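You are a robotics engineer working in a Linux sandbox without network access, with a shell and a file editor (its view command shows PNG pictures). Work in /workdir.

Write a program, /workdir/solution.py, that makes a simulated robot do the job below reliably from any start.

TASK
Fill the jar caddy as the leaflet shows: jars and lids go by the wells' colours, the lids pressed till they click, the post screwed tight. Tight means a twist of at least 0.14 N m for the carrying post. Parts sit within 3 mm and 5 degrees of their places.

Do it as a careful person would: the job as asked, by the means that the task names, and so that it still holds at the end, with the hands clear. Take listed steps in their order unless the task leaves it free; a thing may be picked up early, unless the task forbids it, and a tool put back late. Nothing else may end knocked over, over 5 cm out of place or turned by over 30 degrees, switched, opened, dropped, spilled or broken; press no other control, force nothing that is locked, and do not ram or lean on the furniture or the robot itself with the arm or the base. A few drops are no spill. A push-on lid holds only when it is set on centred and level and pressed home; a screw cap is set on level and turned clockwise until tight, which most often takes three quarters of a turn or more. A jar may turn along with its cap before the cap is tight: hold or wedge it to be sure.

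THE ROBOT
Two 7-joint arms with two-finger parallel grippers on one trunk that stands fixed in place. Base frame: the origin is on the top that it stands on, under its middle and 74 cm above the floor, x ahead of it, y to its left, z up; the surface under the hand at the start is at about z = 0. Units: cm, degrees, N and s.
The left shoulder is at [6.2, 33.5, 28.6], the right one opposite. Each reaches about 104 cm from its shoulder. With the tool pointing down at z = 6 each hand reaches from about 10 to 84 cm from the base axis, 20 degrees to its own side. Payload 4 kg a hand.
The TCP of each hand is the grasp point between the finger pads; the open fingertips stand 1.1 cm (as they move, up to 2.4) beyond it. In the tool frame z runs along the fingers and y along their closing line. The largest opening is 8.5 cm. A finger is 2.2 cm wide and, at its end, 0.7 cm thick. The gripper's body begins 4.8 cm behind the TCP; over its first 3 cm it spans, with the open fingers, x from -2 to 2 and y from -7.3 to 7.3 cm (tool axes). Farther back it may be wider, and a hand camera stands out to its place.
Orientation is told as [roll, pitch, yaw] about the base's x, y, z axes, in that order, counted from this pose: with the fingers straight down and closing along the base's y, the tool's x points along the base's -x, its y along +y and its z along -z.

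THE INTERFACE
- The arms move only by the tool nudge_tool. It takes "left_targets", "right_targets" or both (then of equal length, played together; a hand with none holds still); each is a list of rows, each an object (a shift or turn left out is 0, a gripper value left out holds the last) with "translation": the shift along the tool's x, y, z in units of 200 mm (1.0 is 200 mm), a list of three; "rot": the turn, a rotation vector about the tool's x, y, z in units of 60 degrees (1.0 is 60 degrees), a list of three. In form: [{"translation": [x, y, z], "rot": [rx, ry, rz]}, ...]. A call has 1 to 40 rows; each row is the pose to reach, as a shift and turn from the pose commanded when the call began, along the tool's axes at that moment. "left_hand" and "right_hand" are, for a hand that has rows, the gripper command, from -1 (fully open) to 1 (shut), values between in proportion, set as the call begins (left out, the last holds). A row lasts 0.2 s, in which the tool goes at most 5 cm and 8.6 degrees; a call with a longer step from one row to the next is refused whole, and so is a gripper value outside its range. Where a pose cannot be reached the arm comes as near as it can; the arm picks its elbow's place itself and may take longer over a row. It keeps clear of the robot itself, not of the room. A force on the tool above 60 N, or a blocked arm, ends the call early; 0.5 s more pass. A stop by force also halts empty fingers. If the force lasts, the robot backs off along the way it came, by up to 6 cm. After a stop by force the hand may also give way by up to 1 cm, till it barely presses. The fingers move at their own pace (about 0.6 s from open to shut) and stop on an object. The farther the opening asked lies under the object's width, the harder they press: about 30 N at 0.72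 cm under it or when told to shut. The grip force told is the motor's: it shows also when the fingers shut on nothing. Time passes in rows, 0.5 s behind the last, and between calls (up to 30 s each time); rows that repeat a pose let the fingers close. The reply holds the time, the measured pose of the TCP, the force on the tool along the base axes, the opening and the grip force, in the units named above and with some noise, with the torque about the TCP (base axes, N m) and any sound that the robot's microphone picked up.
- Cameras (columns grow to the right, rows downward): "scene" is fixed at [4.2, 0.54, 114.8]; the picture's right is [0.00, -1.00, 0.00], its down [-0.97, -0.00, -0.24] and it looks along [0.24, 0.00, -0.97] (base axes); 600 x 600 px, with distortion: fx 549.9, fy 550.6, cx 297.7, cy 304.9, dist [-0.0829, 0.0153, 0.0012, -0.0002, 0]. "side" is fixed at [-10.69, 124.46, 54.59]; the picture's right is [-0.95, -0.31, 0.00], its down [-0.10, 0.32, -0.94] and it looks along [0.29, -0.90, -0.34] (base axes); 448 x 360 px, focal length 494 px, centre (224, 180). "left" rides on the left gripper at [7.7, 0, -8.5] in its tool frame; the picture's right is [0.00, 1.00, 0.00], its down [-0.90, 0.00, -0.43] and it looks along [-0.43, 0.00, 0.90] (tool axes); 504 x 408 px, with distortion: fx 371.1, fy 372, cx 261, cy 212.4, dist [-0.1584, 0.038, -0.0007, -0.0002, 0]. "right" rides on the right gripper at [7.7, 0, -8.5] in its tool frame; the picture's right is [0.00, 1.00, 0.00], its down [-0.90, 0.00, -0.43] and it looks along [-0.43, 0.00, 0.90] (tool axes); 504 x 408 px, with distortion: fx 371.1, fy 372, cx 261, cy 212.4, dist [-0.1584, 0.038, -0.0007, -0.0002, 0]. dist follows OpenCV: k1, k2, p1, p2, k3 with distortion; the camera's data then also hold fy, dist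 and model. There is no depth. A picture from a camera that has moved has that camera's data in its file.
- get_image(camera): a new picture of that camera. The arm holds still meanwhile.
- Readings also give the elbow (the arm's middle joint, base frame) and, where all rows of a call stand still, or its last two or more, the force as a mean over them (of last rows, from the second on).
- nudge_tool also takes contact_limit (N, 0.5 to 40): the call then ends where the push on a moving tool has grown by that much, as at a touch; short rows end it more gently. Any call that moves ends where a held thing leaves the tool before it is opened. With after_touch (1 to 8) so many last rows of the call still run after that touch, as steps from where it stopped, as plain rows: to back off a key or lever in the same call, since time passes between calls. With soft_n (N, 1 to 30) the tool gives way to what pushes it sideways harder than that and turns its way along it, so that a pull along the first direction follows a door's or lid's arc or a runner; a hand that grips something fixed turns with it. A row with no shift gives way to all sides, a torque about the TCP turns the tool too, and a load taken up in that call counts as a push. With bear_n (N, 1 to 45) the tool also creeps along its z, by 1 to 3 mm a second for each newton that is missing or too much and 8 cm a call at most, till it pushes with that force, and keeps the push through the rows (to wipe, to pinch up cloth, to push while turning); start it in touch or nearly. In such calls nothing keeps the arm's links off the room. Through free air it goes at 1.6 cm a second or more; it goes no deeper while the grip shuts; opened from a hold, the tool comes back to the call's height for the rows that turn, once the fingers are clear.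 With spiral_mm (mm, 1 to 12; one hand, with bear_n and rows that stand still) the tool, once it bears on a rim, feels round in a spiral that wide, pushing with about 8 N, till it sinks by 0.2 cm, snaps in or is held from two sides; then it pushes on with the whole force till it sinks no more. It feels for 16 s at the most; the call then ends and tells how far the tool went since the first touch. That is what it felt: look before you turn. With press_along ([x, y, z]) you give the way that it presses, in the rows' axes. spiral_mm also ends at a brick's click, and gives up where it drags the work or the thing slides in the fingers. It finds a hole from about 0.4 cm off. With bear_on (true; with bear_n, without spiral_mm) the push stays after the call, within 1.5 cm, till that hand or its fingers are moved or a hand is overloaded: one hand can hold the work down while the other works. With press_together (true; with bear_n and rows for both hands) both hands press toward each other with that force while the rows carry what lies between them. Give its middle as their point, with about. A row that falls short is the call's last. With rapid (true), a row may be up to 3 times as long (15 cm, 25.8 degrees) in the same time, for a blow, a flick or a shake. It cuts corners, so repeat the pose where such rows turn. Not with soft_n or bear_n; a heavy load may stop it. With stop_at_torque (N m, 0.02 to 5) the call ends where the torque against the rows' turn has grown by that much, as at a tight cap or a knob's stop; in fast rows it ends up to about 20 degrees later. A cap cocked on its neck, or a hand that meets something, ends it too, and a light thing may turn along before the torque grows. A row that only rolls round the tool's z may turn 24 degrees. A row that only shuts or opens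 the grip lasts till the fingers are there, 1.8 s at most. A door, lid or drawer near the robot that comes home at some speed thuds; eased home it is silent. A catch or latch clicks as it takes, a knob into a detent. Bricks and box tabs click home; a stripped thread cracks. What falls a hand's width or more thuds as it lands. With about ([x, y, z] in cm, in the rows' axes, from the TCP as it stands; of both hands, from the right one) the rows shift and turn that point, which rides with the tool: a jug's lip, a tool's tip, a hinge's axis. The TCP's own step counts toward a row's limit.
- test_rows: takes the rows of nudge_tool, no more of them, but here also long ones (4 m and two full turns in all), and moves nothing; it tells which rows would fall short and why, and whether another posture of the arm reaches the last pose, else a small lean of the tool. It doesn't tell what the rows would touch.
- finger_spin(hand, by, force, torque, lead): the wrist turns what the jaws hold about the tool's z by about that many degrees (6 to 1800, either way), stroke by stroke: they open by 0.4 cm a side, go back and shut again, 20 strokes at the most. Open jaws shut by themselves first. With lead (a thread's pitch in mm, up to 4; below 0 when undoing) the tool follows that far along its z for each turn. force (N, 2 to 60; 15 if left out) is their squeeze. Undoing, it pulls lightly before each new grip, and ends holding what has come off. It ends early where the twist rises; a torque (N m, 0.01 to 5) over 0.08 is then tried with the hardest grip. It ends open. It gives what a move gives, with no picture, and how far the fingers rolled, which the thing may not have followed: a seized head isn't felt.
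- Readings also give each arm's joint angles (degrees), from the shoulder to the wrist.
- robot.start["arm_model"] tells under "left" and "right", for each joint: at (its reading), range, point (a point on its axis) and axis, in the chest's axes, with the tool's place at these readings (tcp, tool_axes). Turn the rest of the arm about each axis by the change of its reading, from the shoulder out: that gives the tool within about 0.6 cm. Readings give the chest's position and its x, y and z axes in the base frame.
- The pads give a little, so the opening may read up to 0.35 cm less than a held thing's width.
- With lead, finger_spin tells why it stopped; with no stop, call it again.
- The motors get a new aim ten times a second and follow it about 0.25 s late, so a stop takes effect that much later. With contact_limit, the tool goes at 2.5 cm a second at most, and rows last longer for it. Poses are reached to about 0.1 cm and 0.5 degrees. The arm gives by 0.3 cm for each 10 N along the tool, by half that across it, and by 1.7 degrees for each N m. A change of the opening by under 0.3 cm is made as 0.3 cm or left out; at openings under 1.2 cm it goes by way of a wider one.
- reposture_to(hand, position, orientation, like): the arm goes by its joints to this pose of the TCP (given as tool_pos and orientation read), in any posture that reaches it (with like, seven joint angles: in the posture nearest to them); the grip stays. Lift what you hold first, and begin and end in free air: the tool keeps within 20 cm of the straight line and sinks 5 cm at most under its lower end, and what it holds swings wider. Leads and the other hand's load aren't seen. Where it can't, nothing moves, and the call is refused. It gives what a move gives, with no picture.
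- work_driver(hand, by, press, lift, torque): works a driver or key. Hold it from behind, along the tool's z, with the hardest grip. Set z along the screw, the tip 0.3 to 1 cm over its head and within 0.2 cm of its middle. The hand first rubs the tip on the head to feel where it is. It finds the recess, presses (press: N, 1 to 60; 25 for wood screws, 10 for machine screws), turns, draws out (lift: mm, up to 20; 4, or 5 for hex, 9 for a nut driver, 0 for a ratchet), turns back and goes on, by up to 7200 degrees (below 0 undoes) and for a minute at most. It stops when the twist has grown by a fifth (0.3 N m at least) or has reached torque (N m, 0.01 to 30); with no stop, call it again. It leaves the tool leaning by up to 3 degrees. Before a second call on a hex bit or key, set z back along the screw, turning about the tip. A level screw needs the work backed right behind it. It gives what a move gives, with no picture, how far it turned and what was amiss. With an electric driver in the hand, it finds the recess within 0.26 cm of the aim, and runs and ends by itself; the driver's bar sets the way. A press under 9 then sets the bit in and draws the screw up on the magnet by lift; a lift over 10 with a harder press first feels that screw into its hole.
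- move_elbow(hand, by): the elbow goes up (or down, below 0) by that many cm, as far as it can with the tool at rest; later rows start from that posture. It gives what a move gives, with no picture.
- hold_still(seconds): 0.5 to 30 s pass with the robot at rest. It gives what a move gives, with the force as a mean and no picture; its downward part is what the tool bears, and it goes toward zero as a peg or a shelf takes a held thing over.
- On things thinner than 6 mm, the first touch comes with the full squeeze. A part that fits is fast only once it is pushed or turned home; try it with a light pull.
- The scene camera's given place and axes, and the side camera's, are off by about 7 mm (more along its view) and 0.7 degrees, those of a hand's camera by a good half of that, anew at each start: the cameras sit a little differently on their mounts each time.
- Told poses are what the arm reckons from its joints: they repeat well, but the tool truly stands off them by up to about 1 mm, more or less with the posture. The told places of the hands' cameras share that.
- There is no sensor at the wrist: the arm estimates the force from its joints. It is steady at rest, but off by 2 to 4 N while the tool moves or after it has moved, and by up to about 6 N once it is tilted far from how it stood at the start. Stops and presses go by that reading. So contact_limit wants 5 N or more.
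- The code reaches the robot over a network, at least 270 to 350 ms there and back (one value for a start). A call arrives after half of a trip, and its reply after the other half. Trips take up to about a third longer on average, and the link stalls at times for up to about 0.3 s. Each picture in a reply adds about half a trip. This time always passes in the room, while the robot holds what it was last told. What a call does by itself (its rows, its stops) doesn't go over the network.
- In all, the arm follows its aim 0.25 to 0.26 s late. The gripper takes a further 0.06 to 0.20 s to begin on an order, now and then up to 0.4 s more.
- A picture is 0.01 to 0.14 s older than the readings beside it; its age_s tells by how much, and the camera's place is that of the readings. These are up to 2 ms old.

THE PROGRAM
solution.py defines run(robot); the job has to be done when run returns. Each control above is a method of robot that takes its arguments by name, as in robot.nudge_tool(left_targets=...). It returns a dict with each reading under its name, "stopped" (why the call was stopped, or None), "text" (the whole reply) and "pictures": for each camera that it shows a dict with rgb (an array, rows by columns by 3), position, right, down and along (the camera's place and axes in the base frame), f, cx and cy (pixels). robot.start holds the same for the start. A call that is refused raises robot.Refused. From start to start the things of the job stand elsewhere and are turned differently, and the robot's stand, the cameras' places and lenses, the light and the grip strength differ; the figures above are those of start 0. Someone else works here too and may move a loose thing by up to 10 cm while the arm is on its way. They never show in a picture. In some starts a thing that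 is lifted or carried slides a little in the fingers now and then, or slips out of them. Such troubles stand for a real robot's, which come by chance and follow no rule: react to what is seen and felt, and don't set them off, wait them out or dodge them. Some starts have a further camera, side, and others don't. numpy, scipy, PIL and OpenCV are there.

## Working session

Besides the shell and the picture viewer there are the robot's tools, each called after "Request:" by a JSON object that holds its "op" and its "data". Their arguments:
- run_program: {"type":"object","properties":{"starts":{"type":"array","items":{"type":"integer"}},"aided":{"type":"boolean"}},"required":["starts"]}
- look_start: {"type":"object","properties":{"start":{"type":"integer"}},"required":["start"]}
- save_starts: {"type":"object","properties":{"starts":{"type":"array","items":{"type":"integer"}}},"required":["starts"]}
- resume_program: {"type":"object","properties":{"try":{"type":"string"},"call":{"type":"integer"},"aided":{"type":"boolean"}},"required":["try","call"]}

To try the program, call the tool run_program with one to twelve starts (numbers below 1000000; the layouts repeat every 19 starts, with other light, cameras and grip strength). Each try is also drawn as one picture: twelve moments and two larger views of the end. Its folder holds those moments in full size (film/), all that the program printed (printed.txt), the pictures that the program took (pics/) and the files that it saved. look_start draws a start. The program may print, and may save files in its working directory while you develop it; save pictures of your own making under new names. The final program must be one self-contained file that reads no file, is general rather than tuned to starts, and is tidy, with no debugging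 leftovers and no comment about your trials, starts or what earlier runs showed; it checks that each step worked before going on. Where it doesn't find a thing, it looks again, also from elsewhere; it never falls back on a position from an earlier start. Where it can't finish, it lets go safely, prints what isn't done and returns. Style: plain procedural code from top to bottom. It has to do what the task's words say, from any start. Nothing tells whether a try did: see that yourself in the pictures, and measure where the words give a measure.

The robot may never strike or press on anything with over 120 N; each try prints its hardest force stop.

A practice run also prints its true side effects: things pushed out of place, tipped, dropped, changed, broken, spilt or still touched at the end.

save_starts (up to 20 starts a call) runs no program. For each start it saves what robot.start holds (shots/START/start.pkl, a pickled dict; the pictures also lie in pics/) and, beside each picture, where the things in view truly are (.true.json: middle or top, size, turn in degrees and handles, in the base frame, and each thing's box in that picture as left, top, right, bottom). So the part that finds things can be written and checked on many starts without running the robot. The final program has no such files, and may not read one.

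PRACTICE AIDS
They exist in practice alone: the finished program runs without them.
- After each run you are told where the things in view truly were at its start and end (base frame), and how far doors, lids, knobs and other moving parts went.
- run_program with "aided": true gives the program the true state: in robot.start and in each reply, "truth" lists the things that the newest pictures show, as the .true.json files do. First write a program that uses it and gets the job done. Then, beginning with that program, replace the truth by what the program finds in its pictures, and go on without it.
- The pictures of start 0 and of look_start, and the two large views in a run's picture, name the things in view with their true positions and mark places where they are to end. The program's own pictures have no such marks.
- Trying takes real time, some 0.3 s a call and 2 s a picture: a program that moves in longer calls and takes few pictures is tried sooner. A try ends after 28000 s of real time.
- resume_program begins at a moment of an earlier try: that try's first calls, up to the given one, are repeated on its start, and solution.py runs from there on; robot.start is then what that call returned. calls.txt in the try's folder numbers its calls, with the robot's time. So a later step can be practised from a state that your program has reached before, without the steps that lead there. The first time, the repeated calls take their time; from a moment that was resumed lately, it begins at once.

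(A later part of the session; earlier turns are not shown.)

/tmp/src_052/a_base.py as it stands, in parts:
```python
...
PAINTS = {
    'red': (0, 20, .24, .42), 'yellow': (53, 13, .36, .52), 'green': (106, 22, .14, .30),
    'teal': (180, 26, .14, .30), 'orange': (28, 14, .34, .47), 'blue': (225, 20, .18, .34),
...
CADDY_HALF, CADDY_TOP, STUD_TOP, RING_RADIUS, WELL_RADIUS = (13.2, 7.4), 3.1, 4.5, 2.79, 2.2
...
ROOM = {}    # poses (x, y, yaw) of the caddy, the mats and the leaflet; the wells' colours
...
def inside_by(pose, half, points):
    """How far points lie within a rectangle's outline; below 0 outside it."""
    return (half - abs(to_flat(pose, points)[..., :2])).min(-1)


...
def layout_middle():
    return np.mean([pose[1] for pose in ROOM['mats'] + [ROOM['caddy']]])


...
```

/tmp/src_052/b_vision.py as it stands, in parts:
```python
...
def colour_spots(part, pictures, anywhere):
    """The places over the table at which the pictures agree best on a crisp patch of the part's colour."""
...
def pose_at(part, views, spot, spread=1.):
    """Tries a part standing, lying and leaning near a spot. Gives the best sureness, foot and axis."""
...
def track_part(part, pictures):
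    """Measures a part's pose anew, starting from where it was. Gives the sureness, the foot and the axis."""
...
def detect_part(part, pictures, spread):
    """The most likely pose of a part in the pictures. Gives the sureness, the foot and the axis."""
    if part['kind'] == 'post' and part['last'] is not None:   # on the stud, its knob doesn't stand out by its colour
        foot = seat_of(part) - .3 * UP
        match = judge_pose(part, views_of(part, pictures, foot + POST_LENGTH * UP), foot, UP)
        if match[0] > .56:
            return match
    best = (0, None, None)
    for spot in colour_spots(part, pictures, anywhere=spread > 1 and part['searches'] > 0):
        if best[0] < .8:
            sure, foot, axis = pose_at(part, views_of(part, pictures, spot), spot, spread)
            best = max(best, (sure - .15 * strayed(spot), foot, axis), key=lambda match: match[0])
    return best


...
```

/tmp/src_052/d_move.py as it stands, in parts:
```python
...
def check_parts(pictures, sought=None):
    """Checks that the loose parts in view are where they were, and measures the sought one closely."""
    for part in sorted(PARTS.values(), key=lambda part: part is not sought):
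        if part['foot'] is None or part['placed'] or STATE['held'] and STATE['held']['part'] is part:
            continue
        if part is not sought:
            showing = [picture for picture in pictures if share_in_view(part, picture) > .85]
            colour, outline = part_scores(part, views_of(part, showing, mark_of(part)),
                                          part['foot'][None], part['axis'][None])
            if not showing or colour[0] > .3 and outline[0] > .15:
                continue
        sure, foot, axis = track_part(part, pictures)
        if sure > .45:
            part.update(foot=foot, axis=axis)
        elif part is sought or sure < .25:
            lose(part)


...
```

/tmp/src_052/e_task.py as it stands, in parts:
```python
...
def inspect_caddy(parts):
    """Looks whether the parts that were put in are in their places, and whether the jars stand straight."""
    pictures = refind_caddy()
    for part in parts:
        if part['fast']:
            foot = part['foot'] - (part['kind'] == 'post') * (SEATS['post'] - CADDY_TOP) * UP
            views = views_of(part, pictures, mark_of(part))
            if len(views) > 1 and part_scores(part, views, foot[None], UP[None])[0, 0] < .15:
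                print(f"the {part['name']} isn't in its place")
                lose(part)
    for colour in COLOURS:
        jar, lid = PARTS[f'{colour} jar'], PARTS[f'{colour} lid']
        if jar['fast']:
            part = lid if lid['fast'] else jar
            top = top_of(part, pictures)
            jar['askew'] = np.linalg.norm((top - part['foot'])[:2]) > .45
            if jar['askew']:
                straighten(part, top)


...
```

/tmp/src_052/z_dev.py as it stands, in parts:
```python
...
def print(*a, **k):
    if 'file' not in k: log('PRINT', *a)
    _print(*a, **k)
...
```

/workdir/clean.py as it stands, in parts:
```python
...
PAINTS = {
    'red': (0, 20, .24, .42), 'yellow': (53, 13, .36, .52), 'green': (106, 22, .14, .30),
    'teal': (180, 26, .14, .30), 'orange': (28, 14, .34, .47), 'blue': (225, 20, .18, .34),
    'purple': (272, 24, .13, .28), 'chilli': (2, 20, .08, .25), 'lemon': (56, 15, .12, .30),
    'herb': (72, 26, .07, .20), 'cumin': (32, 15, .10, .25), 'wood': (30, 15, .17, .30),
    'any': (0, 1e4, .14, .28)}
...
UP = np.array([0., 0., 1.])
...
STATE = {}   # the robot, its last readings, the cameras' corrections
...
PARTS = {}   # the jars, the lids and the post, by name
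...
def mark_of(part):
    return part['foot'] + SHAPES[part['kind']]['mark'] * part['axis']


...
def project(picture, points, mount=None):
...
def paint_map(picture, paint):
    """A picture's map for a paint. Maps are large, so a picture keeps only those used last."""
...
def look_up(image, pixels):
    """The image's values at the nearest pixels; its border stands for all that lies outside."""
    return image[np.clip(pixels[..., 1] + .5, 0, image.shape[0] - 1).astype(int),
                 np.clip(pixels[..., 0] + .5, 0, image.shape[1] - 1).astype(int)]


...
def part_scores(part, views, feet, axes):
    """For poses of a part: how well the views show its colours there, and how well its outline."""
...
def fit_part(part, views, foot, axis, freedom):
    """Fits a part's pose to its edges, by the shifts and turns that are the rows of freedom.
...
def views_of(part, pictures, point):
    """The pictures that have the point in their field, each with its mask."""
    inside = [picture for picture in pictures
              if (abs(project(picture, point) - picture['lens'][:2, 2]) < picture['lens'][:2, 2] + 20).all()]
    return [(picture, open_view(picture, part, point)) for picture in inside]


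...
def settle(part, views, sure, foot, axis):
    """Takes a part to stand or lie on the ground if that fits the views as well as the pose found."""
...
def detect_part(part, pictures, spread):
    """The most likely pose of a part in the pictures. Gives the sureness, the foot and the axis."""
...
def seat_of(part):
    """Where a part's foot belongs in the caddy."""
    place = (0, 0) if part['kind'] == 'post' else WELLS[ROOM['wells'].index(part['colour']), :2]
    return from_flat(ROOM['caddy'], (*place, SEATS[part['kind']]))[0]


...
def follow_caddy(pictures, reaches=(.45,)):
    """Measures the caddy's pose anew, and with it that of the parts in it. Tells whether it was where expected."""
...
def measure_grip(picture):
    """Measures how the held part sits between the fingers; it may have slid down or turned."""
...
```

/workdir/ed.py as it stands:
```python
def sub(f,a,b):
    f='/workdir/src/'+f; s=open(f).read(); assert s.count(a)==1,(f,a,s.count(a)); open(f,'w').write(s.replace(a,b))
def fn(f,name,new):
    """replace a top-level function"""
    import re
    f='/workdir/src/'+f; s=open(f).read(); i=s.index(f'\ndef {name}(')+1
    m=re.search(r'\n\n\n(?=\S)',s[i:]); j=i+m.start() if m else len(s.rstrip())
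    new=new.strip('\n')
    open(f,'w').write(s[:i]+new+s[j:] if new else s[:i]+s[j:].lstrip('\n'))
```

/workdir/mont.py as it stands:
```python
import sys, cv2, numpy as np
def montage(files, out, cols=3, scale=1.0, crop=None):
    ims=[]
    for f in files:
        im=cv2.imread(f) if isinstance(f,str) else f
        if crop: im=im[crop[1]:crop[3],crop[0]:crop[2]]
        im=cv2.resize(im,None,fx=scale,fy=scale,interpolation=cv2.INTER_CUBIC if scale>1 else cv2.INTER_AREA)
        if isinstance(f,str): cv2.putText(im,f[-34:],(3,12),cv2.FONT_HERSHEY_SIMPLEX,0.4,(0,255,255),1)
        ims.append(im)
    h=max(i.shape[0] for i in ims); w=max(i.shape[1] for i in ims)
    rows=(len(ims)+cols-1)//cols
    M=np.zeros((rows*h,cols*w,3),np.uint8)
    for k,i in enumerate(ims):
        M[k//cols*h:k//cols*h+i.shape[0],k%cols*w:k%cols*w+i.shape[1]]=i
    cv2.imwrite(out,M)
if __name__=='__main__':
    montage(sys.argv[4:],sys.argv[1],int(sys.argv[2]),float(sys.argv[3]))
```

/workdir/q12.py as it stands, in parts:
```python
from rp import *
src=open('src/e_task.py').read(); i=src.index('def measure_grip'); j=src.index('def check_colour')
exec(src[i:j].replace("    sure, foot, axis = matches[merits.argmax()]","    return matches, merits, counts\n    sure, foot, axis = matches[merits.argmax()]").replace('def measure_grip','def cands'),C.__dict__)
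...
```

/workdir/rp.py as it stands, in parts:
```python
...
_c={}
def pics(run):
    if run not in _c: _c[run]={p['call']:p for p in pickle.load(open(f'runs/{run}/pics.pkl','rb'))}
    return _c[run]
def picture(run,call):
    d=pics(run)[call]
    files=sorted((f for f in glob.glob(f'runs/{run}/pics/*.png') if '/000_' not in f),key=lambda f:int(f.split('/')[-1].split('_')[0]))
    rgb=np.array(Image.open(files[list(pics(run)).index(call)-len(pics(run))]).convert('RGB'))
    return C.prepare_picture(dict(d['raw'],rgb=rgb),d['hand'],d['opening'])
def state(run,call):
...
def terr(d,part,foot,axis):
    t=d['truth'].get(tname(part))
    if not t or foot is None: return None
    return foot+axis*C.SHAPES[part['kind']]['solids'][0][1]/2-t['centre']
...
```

```bash
cd /workdir; cat rp.py g.py ends.py build.py ed.py; cat src/z_dev.py; ls runs | tail -40
```

```text
import os
os.environ['OMP_NUM_THREADS']='1'; os.environ['OPENBLAS_NUM_THREADS']='1'
import pickle, copy, glob, numpy as np, cv2, time, sys
from PIL import Image
import clean as C
from mont import montage
np.set_printoptions(precision=2,suppress=True,linewidth=200)
JAR=dict(zip(C.COLOURS,['chilli','lemon zest','pistachio','caper','cumin','salt','pepper','garlic']))
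def tname(p): return JAR[p['colour']]+' jar' if p['kind']=='jar' else p['name']
_c={}
def pics(run):
    if run not in _c: _c[run]={p['call']:p for p in pickle.load(open(f'runs/{run}/pics.pkl','rb'))}
    return _c[run]
def picture(run,call):
    d=pics(run)[call]
    files=sorted((f for f in glob.glob(f'runs/{run}/pics/*.png') if '/000_' not in f),key=lambda f:int(f.split('/')[-1].split('_')[0]))
    rgb=np.array(Image.open(files[list(pics(run)).index(call)-len(pics(run))]).convert('RGB'))
    return C.prepare_picture(dict(d['raw'],rgb=rgb),d['hand'],d['opening'])
def state(run,call):
    d=pics(run)[call]
    P,held=copy.deepcopy((d['PARTS'],d['held']))
    C.PARTS.clear(); C.PARTS.update(P); C.ROOM.clear(); C.ROOM.update(copy.deepcopy(d['ROOM']))
    if held: held['part']=C.PARTS[held['part']['name']]
    h=d['hand']; p,a=d['pose']
    C.STATE.update(mount=copy.deepcopy(d['mount']),white=d['white'],held=held,shunned=[],moved=[],parked=set(),
        readings={h+'_tool_pos':p,h+'_orientation':C.Rotation.from_matrix(a@C.TOOL_DOWN).as_euler('xyz',degrees=True),h+'_grip_width':d['opening']})
    return picture(run,call),d
def terr(d,part,foot,axis):
    t=d['truth'].get(tname(part))
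    if not t or foot is None: return None
    return foot+axis*C.SHAPES[part['kind']]['solids'][0][1]/2-t['centre']
def overlay(pic,items,s=1,at=None,half=100):
    im=cv2.resize(np.uint8(pic['rgb'][:,:,::-1]),None,fx=s,fy=s,interpolation=cv2.INTER_CUBIC)
    cols=[(255,255,0),(255,0,255),(0,255,0),(0,0,255)]
    for k,it in enumerate(items):
        X=C.part_outline(*it,C.camera_pose(pic)[0])[0] if isinstance(it,tuple) else it
        for u in C.project(pic,X):
            if abs(u).max()<2000: cv2.circle(im,tuple(np.int32(((u+.5)*s-.5)*16)),8 if s<2 else 20,cols[k%4],-1,cv2.LINE_AA,4)
    if at is not None:
        u=np.clip(C.project(pic,at),half,[504-half,408-half]).astype(int); im=im[(u[1]-half)*s:(u[1]+half)*s,(u[0]-half)*s:(u[0]+half)*s]
    return im
import sys,glob,cv2,numpy as np
cols=int(sys.argv[1]); ims=[]
for a in sys.argv[2:]:
    r,c=a.split(':'); r=r.replace('_','_start')
    gs=[int(l.split()[0]) for l in open(f'runs/{r}/calls.txt') if 'get_image' in l]
    ps=[p for p in sorted(glob.glob(f'runs/{r}/pics/*.png'),key=lambda p:int(p.split('/')[-1].split('_')[0])) if '/000_' not in p]
    assert len(ps)==len(gs),(len(ps),len(gs))
    im=cv2.resize(cv2.imread(ps[gs.index(int(c))]),(420,340)); cv2.putText(im,a,(5,20),0,.7,(0,0,255),2); ims.append(im)
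while len(ims)%cols: ims.append(0*ims[0])
cv2.imwrite('v/a.png',np.vstack([np.hstack(ims[i:i+cols]) for i in range(0,len(ims),cols)]))
import sys,glob,cv2,numpy as np,json
ims=[]
for r in sorted(x for a in sys.argv[1:] for x in glob.glob(f'runs/{a}')):
    ps=[p for p in sorted(glob.glob(r+'/pics/*.png')) if 'left' in p or 'right' in p]
    im=cv2.imread(ps[-2]); im=cv2.resize(im,(420,340)); cv2.putText(im,r[5:],(5,20),0,.7,(0,0,255),2); ims.append(im)
while len(ims)%3: ims.append(0*ims[0])
cv2.imwrite('v/a.png',np.vstack([np.hstack(ims[i:i+3]) for i in range(0,len(ims),3)]))
import sys,glob
parts=sorted(glob.glob('/workdir/src/[a-y]_*.py'))
text=''.join(open(p).read() for p in parts).rstrip()+'\n'
open('/workdir/clean.py','w').write(text)
if len(sys.argv)>1:
    open('/workdir/solution.py','w').write(text+''.join(open('/workdir/src/'+a).read() for a in sys.argv[1:] if a!='final'))
def sub(f,a,b):
    f='/workdir/src/'+f; s=open(f).read(); assert s.count(a)==1,(f,a,s.count(a)); open(f,'w').write(s.replace(a,b))
def fn(f,name,new):
    """replace a top-level function"""
    import re
    f='/workdir/src/'+f; s=open(f).read(); i=s.index(f'\ndef {name}(')+1
    m=re.search(r'\n\n\n(?=\S)',s[i:]); j=i+m.start() if m else len(s.rstrip())
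    new=new.strip('\n')
    open(f,'w').write(s[:i]+new+s[j:] if new else s[:i]+s[j:].lstrip('\n'))


# ================= development logging
import pickle, time, copy, traceback
np.set_printoptions(precision=2, suppress=True, linewidth=200)
DEV = dict(log=open('log.txt', 'w'), pics=[], truth={}, calls=0)
JAR = dict(zip(COLOURS, ['chilli', 'lemon zest', 'pistachio', 'caper', 'cumin', 'salt', 'pepper', 'garlic']))
def log(*a):
    print(f"{DEV['calls']} {STATE['readings'].get('time_s')}", *a, file=DEV['log'], flush=True)
def terr(part, foot, axis):
    t = DEV['truth'].get(JAR[part['colour']] + ' jar' if part['kind'] == 'jar' else part['name'])
    if not t or foot is None: return ''
    return f"err {foot + axis * SHAPES[part['kind']]['solids'][0][1] / 2 - t['centre']} tilt {angle_between(axis, UP):.0f}/{t['tilt']}"
def wrap(name, after, before=None):
    f = globals()[name]
    def g(*a, **k):
        b = before(*a, **k) if before else None
        r = f(*a, **k); after(r, b, *a, **k); return r
    globals()[name] = g
_command = command
def command(control, **k):
    DEV['calls'] += 1
    try: r = _command(control, **k)
    except Trouble as e:
        log('!!', control, e, STATE['readings'].get('stopped'), *[(STATE['readings'].get(h + '_tool_pos'), STATE['readings'].get(h + '_contact_force')) for h in HANDS if 'slipped' in str(e)]); raise
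    if 'force' in str(r.get('stopped')).lower() and 'contact_limit' not in k or max(np.linalg.norm(r.get(h + '_contact_force', 0)) for h in HANDS) > 50: log('FORCE', control, r.get('stopped'), r.get('left_contact_force'), r.get('right_contact_force'))
    if control == 'get_image':
        DEV['truth'] = {t['name']: t for t in r.get('truth') or []}; h = k['camera']
        DEV['pics'].append(dict(call=DEV['calls'], hand=h, raw={a: b for a, b in r['pictures'][h].items() if a != 'rgb'}, opening=opening_of(h), pose=tool_pose(h), truth=DEV['truth'],
            PARTS=copy.deepcopy(PARTS), ROOM=copy.deepcopy(ROOM), mount=copy.deepcopy(STATE['mount']), white=dict(STATE['white']), held=copy.deepcopy(STATE['held'])))
    elif r.get('heard') or (r.get('stopped') and 'contact_limit' not in k) or control == 'finger_spin' or 'bear_n' in k:
        h = k.get('hand') or ('left' if 'left_targets' in k else 'right')
        log('  ', control, {a: b for a, b in k.items() if 'targets' not in a and a not in ('like', 'orientation', 'position')}, r.get('heard'), r.get('stopped'), r.get(h + '_tool_pos'), r.get(h + '_contact_force'), r.get(h + '_ft_torque') if control == 'finger_spin' else '', r.get('fingers rolled', ''), *([r.get(h + '_elbow'), joints_of(h)[6], opening_of(h)] if control == 'finger_spin' else []))
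    return r
_print = print
def print(*a, **k):
    if 'file' not in k: log('PRINT', *a)
    _print(*a, **k)
wrap('plan_or_make_room', lambda r, b, p: log('PLAN', r[0]['name'], r[1]['hand'], r[1]['grip']['lean'], 'final' if r[1]['final'] else f"to {r[1]['foot']} {r[1]['axis']}", 'from', r[0]['foot'], r[0]['axis'], f"room {r[1]['pick']['room']:.1f}/{r[1]['pick']['opening']} {r[1]['put']['room']:.1f}"))
wrap('track_part', lambda r, b, p, pics: log('  track', p['name'], f'{r[0]:.2f}', None if r[1] is None else r[1] - p['foot'], terr(p, r[1], r[2])))
wrap('measure_grip', lambda r, b, pic: log('  held', f"z {tool_pose(pic['hand'])[0][2]:.1f}", STATE['held']['grip']['foot'] - b['foot'], f"{angle_between(STATE['held']['grip']['axis'], b['axis']):.1f}", 'w', opening_of(pic['hand']), terr(STATE['held']['part'], STATE['held']['part']['foot'], STATE['held']['part']['axis'])), lambda pic: dict(STATE['held']['grip']))
wrap('fit_caddy', lambda r, b, *a, **k: log('  caddy', f'{r:.2f}', ROOM['caddy'] - b, *([ROOM['caddy'], STATE['mount']] if k else [])), lambda *a, **k: ROOM['caddy'].copy())
wrap('feel_down', lambda r, b, h, *a: log('  feel', f'{r[0]:.2f}', r[1], STATE['readings'][h + '_contact_force']))
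wrap('lose', lambda r, b, p: log('  LOST', p['name'], p['last']))
wrap('find_parts', lambda r, b, *a: log('  find', [(n, None if PARTS[n]['foot'] is None else PARTS[n]['foot']) for n in b if len(b) < 6 or PARTS[n]['foot'] is None]), lambda *a: [n for n, p in PARTS.items() if p['foot'] is None])
wrap('inspect_caddy', lambda r, b, parts: log('  inspected'))
_carry = carry
def carry(position, axes):
    log('  carry from', tool_pose(STATE['held']['hand'])[0]); _carry(position, axes)
_run = run
def run(robot):
    try: _run(robot)
    except Exception:
        log(traceback.format_exc()); raise
    finally:
        log('END cpu', round(time.process_time())); pickle.dump(DEV['pics'], open('pics.pkl', 'wb'))

_travel0 = travel
def travel(hand, position, axes, enough=2.5):
    try: return _travel0(hand, position, axes, enough)
    except Trouble as e:
        if 'slipped' not in str(e):
            log('TRAVEL', e, hand, 'joints', joints_of(hand), 'other', joints_of(other_hand(hand)), 'from', tool_pose(hand)[0], 'to', position, joints_for(hand, position, axes), 'w', opening_of(hand))
            DEV['pics'][-1].setdefault('fails', []).append((hand, position, axes, {k: v for k, v in STATE['readings'].items() if k.startswith(('left', 'right'))}, copy.deepcopy(PARTS))) if DEV['pics'] else None
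        raise
wrap('top_of', lambda r, b, p, pics: np.hypot(*(r - p['foot'])[:2]) > .25 and log('  TOP', p['name'], r - p['foot'], terr(p, p['foot'], p['axis'])))
041_start26
041_start29
042_start22
043_start22
044_start22
045_start22
046_start22
047_start22
048_start22
049_start22
050_start77
050_start78
050_start79
050_start80
050_start81
050_start82
050_start83
050_start84
050_start85
050_start86
050_start87
050_start88
051_start79
051_start80
051_start83
051_start86
051_start88
052_start100
052_start89
052_start90
052_start91
052_start92
052_start93
052_start94
052_start95
052_start96
052_start97
052_start98
052_start99
053_start100
```

```bash
cd /workdir; python build.py; cat > z1.py <<'E'
from rp import *
run='053_start100'
pic,d=state(run,368)
ps=[picture(run,c) for c in (364,366,368)]
for n,p in C.PARTS.items():
    if p['kind']=='lid':
        v=C.views_of(p,ps,C.mark_of(p))
        sc=C.part_scores(p,v,p['foot'][None],C.UP[None])[:,0]
        ag=C.fit_part(p,v,p['foot'],C.UP,.3*C.SLIDING)[0]
        cols=[]
        for q in ps:
            u=C.project(q,p['foot']+1.6*C.UP); rgb=C.look_up(C.paint_map(q,'smooth'),u); r,g,b=rgb; val=max(rgb)+20
            a,bb=(r-(g+b)/2)/val,.866*(g-b)/val
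            cols.append((C.look_up(q['rgb'],u).tolist(),round(np.degrees(np.arctan2(bb,a))),round(float(np.hypot(a,bb)),2)))
        print(n,len(v),sc,round(ag,2),cols)
cv2.imwrite('v/a.png',np.hstack([q['rgb'][:,:,::-1] for q in ps]))
print(C.STATE['white'])
E
python z1.py; grep -n "lid" runs/053_start100/log.txt | head -80
```

```text
red lid 3 [0.81 0.59] 0.82 [([233, 145, 134], 2, 0.34), ([210, 78, 65], 3, 0.59), ([215, 77, 64], 3, 0.6)]
yellow lid 3 [0.15 0.56] 0.78 [([239, 233, 174], 61, 0.19), ([219, 211, 122], 59, 0.35), ([224, 217, 125], 59, 0.36)]
green lid 3 [0.85 0.56] 0.83 [([156, 213, 113], 100, 0.35), ([120, 191, 72], 100, 0.48), ([124, 200, 74], 100, 0.49)]
teal lid 3 [0.92 0.58] 0.85 [([86, 200, 188], 180, 0.53), ([64, 179, 168], 179, 0.58), ([64, 172, 158], 178, 0.57)]
orange lid 3 [0.44 0.52] 0.86 [([240, 198, 151], 31, 0.26), ([220, 161, 86], 34, 0.46), ([219, 162, 93], 34, 0.43)]
blue lid 3 [0.88 0.6 ] 0.81 [([139, 163, 217], -136, 0.34), ([74, 121, 202], -140, 0.54), ([75, 117, 198], -139, 0.53)]
black lid 3 [0.77 0.58] 0.85 [([117, 111, 102], 9, 0.03), ([63, 58, 54], 9, 0.04), ([67, 61, 58], -4, 0.04)]
purple lid 3 [0.87 0.61] 0.9 [([174, 113, 196], -83, 0.36), ([152, 88, 176], -83, 0.42), ([156, 90, 181], -82, 0.42)]
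{'left': array([0.99, 0.97, 0.91], dtype=float32), 'right': array([1.12, 1.07, 1.02], dtype=float32)}
61:190 503.7 PLAN red lid left -22 final from [ 22.92 -20.38   0.74] [-0.33 -0.01  0.94] room 1.2/6.7 2.1
62:193 516.1   track red lid 0.92 [-0.03 -0.03  0.  ] err [ 0.03 -0.01 -0.01] tilt 20/20
69:211 553.6 PLAN yellow lid left 22 final from [ 49.05 -29.51   0.8 ] [0. 0. 1.] room 1.1/6.7 2.0
70:214 559.0   track yellow lid 0.73 [-0.01  0.01  0.  ] err [0.04 0.   0.  ] tilt 0/0
77:232 597.5 PLAN green lid left -22 final from [ 14.69 -27.87   0.  ] [0. 0. 1.] room 1.1/6.7 1.1
78:235 603.6   track green lid 0.89 [-0.04 -0.03  0.  ] err [-0.04 -0.    0.  ] tilt 0/0
85:253 639.4 PLAN teal lid left -22 final from [ 34.85 -36.43   0.8 ] [0. 0. 1.] room 1.1/6.7 1.3
86:256 647.0   track teal lid 0.82 [-0.02  0.04  0.  ] err [0.03 0.01 0.  ] tilt 0/0
93:274 686.3 PLAN orange lid right 0 final from [ 40.26 -29.32   0.8 ] [0. 0. 1.] room 1.3/6.7 1.4
94:278 699.0   track orange lid 0.88 [-0.04 -0.04  0.  ] 
102:297 750.6 PLAN blue lid right -22 final from [ 28.06 -27.2    0.8 ] [0. 0. 1.] room 1.1/6.7 1.7
103:300 757.1   track blue lid 0.83 [-0.02  0.    0.  ] err [ 0.04 -0.    0.  ] tilt 0/0
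110:318 794.3 PLAN black lid right 0 final from [ 32.82 -15.73   0.8 ] [0. 0. 1.] room 1.3/6.7 1.7
111:321 798.8   track black lid 0.81 [0.06 0.01 0.  ] err [ 0.09 -0.02  0.  ] tilt 0/0
118:339 833.2 PLAN purple lid right 0 final from [ 45.75 -15.38   0.8 ] [0. 0. 1.] room 1.3/6.7 1.7
119:342 838.0   track purple lid 0.85 [0.03 0.01 0.  ] err [0.08 0.03 0.  ] tilt 0/0
127:368 905.1 PRINT the yellow lid isn't in its place
128:368 905.1   LOST yellow lid [38.63  7.62  7.15]
131:374 935.0   find [('yellow lid', None)]
132:408 1024.2   find [('yellow lid', array([ 11.82, -73.64,   1.99]))]
133:408 1024.2 PLAN yellow lid right 22 final from [ 11.82 -73.64   1.99] [0.35 0.6  0.72] room 3.7/6.7 1.8
134:411 1041.3   track yellow lid 0.64 [0.07 0.15 0.  ] err [-26.53 -80.61  -4.54] tilt 44/0
135:414 1048.0 PRINT the fingers met something on the way to the yellow lid
136:415 1049.8 PLAN yellow lid right -22 final from [ 11.89 -73.49   1.99] [0.34 0.6  0.72] room 3.7/6.7 1.7
137:418 1061.9   track yellow lid 0.32 [-0.19 -0.31  0.  ] err [-26.75 -80.91  -4.54] tilt 44/0
138:418 1061.9   LOST yellow lid [ 12.17 -73.01   2.56]
139:477 1230.9   find [('yellow lid', array([ 11.56, -73.97,   0.  ]))]
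140:477 1230.9 PLAN yellow lid right 0 final from [ 11.56 -73.97   0.  ] [0. 0. 1.] room 1.4/6.7 1.8
141:480 1255.3   track yellow lid 0.48 [ 0.05 -0.    0.  ] err [-27.09 -81.57  -6.3 ] tilt 0/0
142:483 1261.3 PRINT the fingers met something on the way to the yellow lid
143:484 1263.4 PLAN yellow lid right 0 final from [ 11.61 -73.97   0.  ] [0. 0. 1.] room 1.4/6.7 1.8
144:487 1268.4   track yellow lid 0.48 [-0.15  0.08  0.  ] err [-27.25 -81.49  -6.3 ] tilt 0/0
145:490 1274.7 PRINT the fingers met something on the way to the yellow lid
146:491 1276.7 PLAN yellow lid right 0 final from [ 11.45 -73.89   0.  ] [0. 0. 1.] room 1.4/6.7 1.2
147:494 1284.0   track yellow lid 0.49 [ 0.1  -0.18  0.  ] err [-27.15 -81.67  -6.3 ] tilt 0/0
148:497 1290.1 PRINT the fingers met something on the way to the yellow lid
149:498 1292.1 PLAN yellow lid right 0 final from [ 11.55 -74.07   0.  ] [0. 0. 1.] room 1.4/6.7 1.2
150:501 1297.3   track yellow lid 0.57 [ 0.04 -0.19  1.2 ] err [-27.06 -81.97  -5.11] tilt 8/0
151:504 1304.3 PRINT the fingers met something on the way to the yellow lid
186:592 1663.1 PRINT Not done: yellow lid
```

View /workdir/v/a.png

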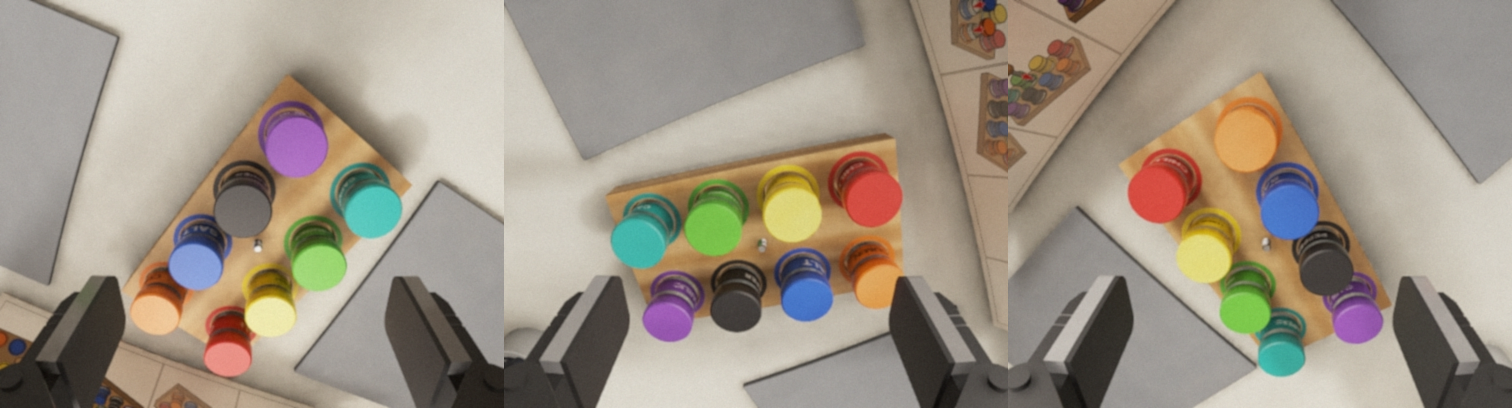

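```bash
cd /workdir; ls -d runs/*/pics.pkl | wc -l; cat > z2.py <<'E'
from rp import *
import re,rp
rows=[]
runs=sorted(x.split('/')[1] for x in glob.glob('runs/*/pics.pkl') if int(x.split('/')[1][:3])>=34)
for run in runs:
    log=open(f'runs/{run}/log.txt').read()
    calls=list(pics(run))
    ins=[int(l.split()[0]) for l in log.splitlines() if 'inspected' in l]
    for c in ins[:3]:
        cs=[k for k in calls if k<=c][-3:]
        if len(cs)<3 or cs[-1]-cs[0]>12: continue
        try:
            pic,d=state(run,cs[-1]); ps=[picture(run,k) for k in cs]
        except Exception as e: print(run,e); continue
        C.follow_caddy(ps)
        nl=sum(p['fast'] for p in C.PARTS.values() if p['kind']=='lid'); 
        if C.PARTS['post']['fast']: kind='post'
        elif nl: kind='lid'
        else: kind='jar'
        for n,p in C.PARTS.items():
            if p['kind']==kind and p['fast'] or kind=='jar' and p['kind']=='lid' or kind=='lid' and n=='post':
                present=p['fast']; q=dict(p); foot=C.seat_of(p)-(n=='post')*.5*C.UP
                keep=dict(p); p.update(foot=foot,axis=C.UP,placed=True)
                v=C.views_of(p,ps,C.mark_of(p))
                sc=C.part_scores(p,v,foot[None],C.UP[None])[:,0]
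                ag=C.fit_part(p,v,foot,C.UP,.3*C.SLIDING)[0]
                p.update(keep)
                rows.append((run,c,n,p['kind'],bool(present),*sc,ag))
    rp._c.clear()
pickle.dump(rows,open('/tmp/rows.pkl','wb'))
for kind in ('jar','lid','post'):
  for present in (True,False):
    for col in C.COLOURS if kind!='post' else ['post']:
        r=np.array([x[5:] for x in rows if x[3]==kind and x[4]==present and x[2].startswith(col)])
        if len(r): print(kind,present,col,len(r),'min',r.min(0),'med',np.median(r,0),'max',r.max(0))
E
time python z2.py
```

```text
38
jar True red 13 min [0.79 0.51 0.63] med [0.87 0.57 0.78] max [0.89 0.6  0.86]
jar True yellow 13 min [0.68 0.59 0.73] med [0.77 0.6  0.81] max [0.82 0.63 0.88]
jar True green 13 min [0.66 0.51 0.67] med [0.76 0.53 0.74] max [0.82 0.56 0.81]
jar True teal 13 min [0.57 0.48 0.68] med [0.68 0.53 0.74] max [0.77 0.57 0.8 ]
jar True orange 13 min [0.72 0.52 0.72] med [0.78 0.57 0.82] max [0.82 0.6  0.87]
jar True blue 13 min [0.61 0.56 0.71] med [0.69 0.6  0.75] max [0.77 0.62 0.82]
jar True black 13 min [0.75 0.51 0.68] med [0.85 0.56 0.75] max [0.92 0.58 0.86]
jar True purple 13 min [0.6  0.51 0.68] med [0.71 0.53 0.74] max [0.77 0.58 0.82]
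lid True red 27 min [0.7  0.49 0.77] med [0.93 0.57 0.86] max [0.94 0.61 0.91]
lid True yellow 26 min [0.14 0.57 0.68] med [0.88 0.64 0.82] max [0.91 0.69 0.89]
lid True green 27 min [0.75 0.51 0.77] med [0.89 0.54 0.87] max [0.93 0.57 0.91]
lid True teal 27 min [0.89 0.57 0.77] med [0.9  0.61 0.86] max [0.94 0.67 0.91]
lid True orange 27 min [0.43 0.52 0.75] med [0.89 0.58 0.86] max [0.92 0.64 0.89]
lid True blue 24 min [0.86 0.6  0.77] med [0.91 0.64 0.87] max [0.92 0.66 0.9 ]
lid True black 24 min [0.68 0.49 0.81] med [0.93 0.55 0.89] max [0.94 0.59 0.93]
lid True purple 26 min [0.84 0.51 0.81] med [0.91 0.57 0.88] max [0.92 0.63 0.92]
lid False red 13 min [0.37 0.07 0.29] med [0.4  0.12 0.38] max [0.46 0.25 0.5 ]
lid False yellow 13 min [0.11 0.07 0.39] med [0.36 0.16 0.45] max [0.42 0.23 0.51]
lid False green 13 min [0.02 0.11 0.36] med [0.02 0.14 0.43] max [0.04 0.17 0.5 ]
lid False teal 13 min [0.   0.07 0.31] med [0.   0.11 0.41] max [0.   0.19 0.47]
lid False orange 13 min [0.   0.12 0.34] med [0.03 0.19 0.4 ] max [0.09 0.29 0.49]
lid False blue 13 min [0.   0.15 0.35] med [0.   0.17 0.44] max [0.01 0.24 0.51]
lid False black 13 min [0.42 0.06 0.36] med [0.58 0.12 0.46] max [0.69 0.17 0.5 ]
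lid False purple 13 min [0.   0.08 0.28] med [0.   0.14 0.39] max [0.02 0.22 0.47]
post True post 15 min [0.47 0.32 0.82] med [0.53 0.37 0.85] max [0.6 0.4 0.9]
post False post 27 min [0.16 0.   0.29] med [0.22 0.04 0.46] max [0.32 0.08 0.61]
real	1m41.121s
user	1m34.835s
sys	0m0.570s
```

```bash
cd /workdir; cat > z3.py <<'E'
import glob,re,numpy as np,collections
D=collections.defaultdict(list)
for f in glob.glob('runs/0[345]*/log.txt'):
    if int(f[5:8])<30: continue
    L=open(f).read().splitlines()
    for a,b in zip(L,L[1:]):
        m=re.search(r'PLAN (.*?) (left|right)',a); t=re.search(r'track (.*?) (-?\d\.\d\d)',b)
        if m and t and m[1]==t[1]: D[m[1].split()[-1]].append(float(t[2])); D[m[1]].append(float(t[2]))
for k in ('jar','lid','post','yellow jar','yellow lid','orange lid','orange jar','black lid','black jar'):
    v=np.array(D[k]); print(k,len(v),np.percentile(v,[0,3,5,10,25,50,75]).round(2))
E
python z3.py
python - <<'E'
import sys; sys.path.insert(0,'/workdir')
import os; os.chdir('/workdir')
from ed import *
sub('e_task.py',"""            if len(views) > 1 and part_scores(part, views, foot[None], UP[None])[0, 0] < .15:
""","""            colour, outline = part_scores(part, views, foot[None], UP[None])
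            if len(views) > 1 and colour[0] < .15 and outline[0] < .3:   # a sheen may hide the colour alone
""")
E
python build.py
cat > z4.py <<'E'
from rp import *
import rp
runs=sorted(x.split('/')[1] for x in glob.glob('runs/*/pics.pkl') if int(x.split('/')[1][:3])>=30)
runs=runs[int(sys.argv[1])::2]
for run in runs:
    calls=list(pics(run))
    log=open(f'runs/{run}/log.txt').read()
    f=[int(l.split()[0]) for l in log.splitlines() if ' find ' in l]
    if not f or len([k for k in calls if k<=f[0]])<24: continue
    nxt=[k for k in calls if k>f[0]][0]
    out=[]
    try:
      for ramp in ((.36,.52),(.26,.44)):
        C.PAINTS['yellow']=(53,13,*ramp)
        pic,d=state(run,nxt); ps=[picture(run,k) for k in calls[:16]]
        d0=pics(run)[calls[0]]; T={}
        for k in calls[:16]: T.update(pics(run)[k]['truth'])
        for n in ('yellow lid','yellow jar'): C.PARTS[n].update(foot=None,axis=None)
        for n in ('yellow lid','yellow jar'):
            p=C.PARTS[n]; s,foot,axis=C.detect_part(p,ps,1)
            if foot is not None: _,p['foot'],p['axis']=C.settle(p,C.views_of(p,ps,foot),s,foot,axis)
            e=terr(dict(truth=T),p,p['foot'],p['axis'])
            out.append(f"{n[7:]} {s:.2f} e={-1 if e is None else np.linalg.norm(e):.2f}")
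    except Exception as e: out.append(str(e))
    print(run,' | '.join(out),flush=True)
    rp._c.clear()
E
(python z4.py 0 > /tmp/o0 & python z4.py 1 > /tmp/o1; wait); sort /tmp/o0 /tmp/o1
```

```text
jar 145 [0.   0.73 0.75 0.81 0.9  0.98 1.02]
lid 172 [0.   0.33 0.48 0.61 0.81 0.87 0.91]
post 306 [0.   0.42 0.47 0.6  0.77 1.1  1.19]
yellow jar 20 [0.63 0.79 0.9  0.93 0.98 1.02 1.04]
yellow lid 28 [0.32 0.45 0.48 0.49 0.74 0.84 0.87]
orange lid 14 [0.74 0.74 0.74 0.75 0.79 0.85 0.86]
orange jar 15 [0.87 0.89 0.9  0.91 0.94 0.99 1.  ]
black lid 30 [0.   0.02 0.02 0.04 0.48 0.74 0.88]
black jar 22 [0.   0.47 0.75 0.75 0.85 0.94 1.02]
034_start69 lid 0.89 e=0.10 | jar 1.06 e=0.29 | lid 0.88 e=0.10 | jar 1.10 e=0.29
041_start22 lid 0.91 e=0.06 | jar 1.06 e=0.10 | lid 0.92 e=0.06 | jar 1.08 e=0.10
041_start23 lid 0.91 e=0.05 | jar 0.94 e=0.03 | lid 0.91 e=0.05 | jar 0.95 e=0.03
041_start24 lid 0.87 e=0.07 | jar 1.08 e=0.09 | lid 0.92 e=0.07 | jar 1.09 e=0.08
041_start25 lid 0.84 e=0.05 | jar 1.11 e=0.04 | lid 0.86 e=0.04 | jar 1.12 e=0.04
041_start26 lid 0.89 e=0.11 | jar 1.06 e=0.10 | lid 0.92 e=0.11 | jar 1.06 e=0.10
041_start29 lid 0.88 e=0.16 | jar 0.99 e=0.04 | lid 0.91 e=0.16 | jar 1.01 e=0.04
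051_start79 lid 0.87 e=0.04 | jar 1.02 e=0.14 | lid 0.87 e=0.04 | jar 1.02 e=0.14
051_start80 lid 0.92 e=0.10 | jar 1.04 e=0.04 | lid 0.92 e=0.10 | jar 1.06 e=0.04
051_start83 lid 0.96 e=0.05 | jar 1.08 e=0.06 | lid 0.98 e=0.05 | jar 1.12 e=0.06
051_start86 lid 0.94 e=0.13 | jar 0.95 e=0.13 | lid 0.95 e=0.13 | jar 0.96 e=0.14
051_start88 lid 0.91 e=0.11 | jar 1.05 e=0.06 | lid 0.92 e=0.11 | jar 1.06 e=0.06
053_start100 lid 0.92 e=0.05 | jar 1.09 e=0.05 | lid 0.94 e=0.05 | jar 1.10 e=0.05
```

```bash
cd /workdir; python - <<'E'
from ed import *
sub('a_base.py',"'yellow': (53, 13, .36, .52)","'yellow': (53, 13, .26, .44)")
fn('b_vision.py','strayed','''
def far_out(points):
    """Whether points lie out to the side, where other things stand that may look like a part."""
    return abs(points[..., 1] - layout_middle()) > 61


def strayed(points):
    """Whether points lie where a part only gets by accident."""
    return (inside_by(ROOM['caddy'], CADDY_HALF, points) > 0) | far_out(points)
''')
sub('b_vision.py',"(sure - .15 * strayed(spot), foot, axis)","(sure - .15 * strayed(spot) - .15 * far_out(spot), foot, axis)")
sub('d_move.py',"        if sure > .45:\n","        if sure > (.72 if far_out(mark_of(part)) else .45):\n")
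E
python build.py
cat > z5.py <<'E'
from rp import *
run='053_start100'
calls=list(pics(run))
for lo,hi in ((370,374),(376,408),(421,477)):
    cs=[k for k in calls if lo<=k<=hi]
    pic,d=state(run,cs[-1]); ps=[picture(run,k) for k in cs]
    p=C.PARTS['yellow lid']; p.update(foot=None,axis=None)
    for spot in C.colour_spots(p,ps,True):
        s,f,a=C.pose_at(p,C.views_of(p,ps,spot),spot,1.8)
        print(lo,spot,round(s,2),f,a)
for c in (411,418,480,487,494,501):
    pic,d=state(run,c); print(c,C.track_part(C.PARTS['yellow lid'],[pic]))
for c in calls:
    d=pics(run)[c]
    if d['held'] and d['held']['part']['colour']=='yellow':
        pic,d=state(run,c); C.measure_grip(pic); p=C.STATE['held']['part']; print(c,p['name'],terr(d,p,p['foot'],p['axis']))
E
time python z5.py
```

```text
370 [37.   11.49  6.  ] 0 None None
370 [41.   10.49  4.4 ] 0 None None
370 [22.    9.49  1.2 ] 0 None None
370 [30.   13.49  2.2 ] 0 None None
370 [33.   13.49  3.2 ] 0 None None
370 [49.    7.49  1.2 ] 0 None None
370 [23.   13.49  1.2 ] 0 None None
370 [47.    9.49  2.2 ] 0 None None
370 [21.    6.49  2.2 ] 0 None None
370 [38.    3.49  6.  ] 0 None None
376 [ 11.   -74.52   1.2 ] 0.63 [  9.84 -72.64   2.32] [ 0.68 -0.72 -0.11]
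376 [ 13.   -71.52   6.  ] 0.54 [ 12.04 -73.24   3.2 ] [0.42 0.68 0.6 ]
376 [38.   11.48  3.2 ] 0.2 [37.48  8.17  8.28] [-0.54  0.84  0.05]
376 [71.   38.48  6.  ] 0.13 [73.61 39.91  1.8 ] [0.75 0.05 0.66]
376 [ 10.   -77.52   1.2 ] 0.52 [ 12.08 -73.17   2.04] [0.07 0.1  0.99]
376 [ 15.   -69.52   8.  ] 0.57 [ 12.01 -73.39   2.78] [0.34 0.68 0.66]
376 [  8.   -74.52   1.2 ] 0.61 [ 11.93 -73.58   2.27] [0.32 0.64 0.7 ]
376 [ 71.   -41.52   6.  ] 0.12 [ 73.36 -44.54   1.32] [ 0.8  -0.01  0.6 ]
376 [63.   63.48  3.2 ] 0 None None
376 [41.   10.48  1.2 ] 0.31 [35.68  8.87  8.16] [ 0.74 -0.68  0.03]
421 [ 12.   -73.52   1.2 ] 0.66 [ 11.55 -73.88   0.05] [ 0.04 -0.09  1.  ]
421 [ 10.   -75.52   1.2 ] 0.67 [ 11.55 -73.88   0.04] [ 0.03 -0.1   0.99]
421 [ 14.   -71.52   8.  ] 0.66 [ 11.57 -73.89  -0.03] [-0.01 -0.11  0.99]
421 [  9.   -72.52   1.2 ] 0.66 [ 11.57 -73.89  -0.06] [-0.02 -0.12  0.99]
421 [70.   43.48  8.  ] 0.13 [73.61 43.62  0.89] [ 0.79 -0.01  0.61]
421 [ 14.   -75.52   1.2 ] 0.66 [ 11.55 -73.88   0.09] [ 0.05 -0.08  1.  ]
421 [38.   11.48  3.2 ] 0.31 [36.84  9.91  9.24] [-0.27 -0.96  0.09]
421 [  7.   -74.52   1.2 ] 0.67 [ 11.53 -73.87   0.21] [ 0.09 -0.05  0.99]
421 [71.   38.48  6.  ] 0.19 [73.4  41.45  1.83] [ 0.71 -0.03  0.71]
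421 [71.   53.48  6.  ] 0.19 [73.39 52.72  2.19] [ 0.79 -0.02  0.62]
411 (np.float64(0.6523545891192786), array([ 11.89, -73.49,   1.99]), array([0.34, 0.6 , 0.72]))
418 (np.float64(0.33684831745971877), array([ 11.7 , -73.8 ,   1.99]), array([0.32, 0.62, 0.72]))
480 (np.float64(0.5103845837887072), array([ 11.6 , -73.98,   0.  ]), array([0., 0., 1.]))
487 (np.float64(0.48187598835823353), array([ 11.46, -73.89,   0.  ]), array([0., 0., 1.]))
494 (np.float64(0.5014430011073692), array([ 11.55, -74.07,   0.  ]), array([0., 0., 1.]))
501 (np.float64(0.4102600650409512), array([ 11.53, -74.08,   0.  ]), array([0., 0., 1.]))
95 yellow jar [ 0.05 -0.04 -0.04]
221 yellow lid [ 0.07 -0.02 -0.  ]
real	0m53.335s
user	0m51.928s
sys	0m0.259s
```

```bash
cd /workdir; python build.py final; awk 'length>120' solution.py; python -c "import solution; print('ok')"; grep -nE "open\(|pickle|truth|DEV" solution.py; wc -l solution.py; diff /tmp/solution_052.py solution.py; cp solution.py /tmp/solution_054.py; rm -rf /tmp/src_054; cp -r src /tmp/src_054
```

```text
ok
1807 solution.py
18c18
<     'red': (0, 20, .24, .42), 'yellow': (53, 13, .36, .52), 'green': (106, 22, .14, .30),
---
>     'red': (0, 20, .24, .42), 'yellow': (53, 13, .26, .44), 'green': (106, 22, .14, .30),
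646a647,651
> def far_out(points):
>     """Whether points lie out to the side, where other things stand that may look like a part."""
>     return abs(points[..., 1] - layout_middle()) > 61
> 
> 
648,649c653,654
<     """Whether points lie where a part only gets by accident: on the caddy or far out to the side."""
<     return (inside_by(ROOM['caddy'], CADDY_HALF, points) > 0) | (abs(points[..., 1] - layout_middle()) > 61)
---
>     """Whether points lie where a part only gets by accident."""
>     return (inside_by(ROOM['caddy'], CADDY_HALF, points) > 0) | far_out(points)
812c817
<             best = max(best, (sure - .15 * strayed(spot), foot, axis), key=lambda match: match[0])
---
>             best = max(best, (sure - .15 * strayed(spot) - .15 * far_out(spot), foot, axis), key=lambda match: match[0])
1394c1399
<         if sure > .45:
---
>         if sure > (.72 if far_out(mark_of(part)) else .45):
1765c1770,1771
<             if len(views) > 1 and part_scores(part, views, foot[None], UP[None])[0, 0] < .15:
---
>             colour, outline = part_scores(part, views, foot[None], UP[None])
>             if len(views) > 1 and colour[0] < .15 and outline[0] < .3:   # a sheen may hide the colour alone
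```

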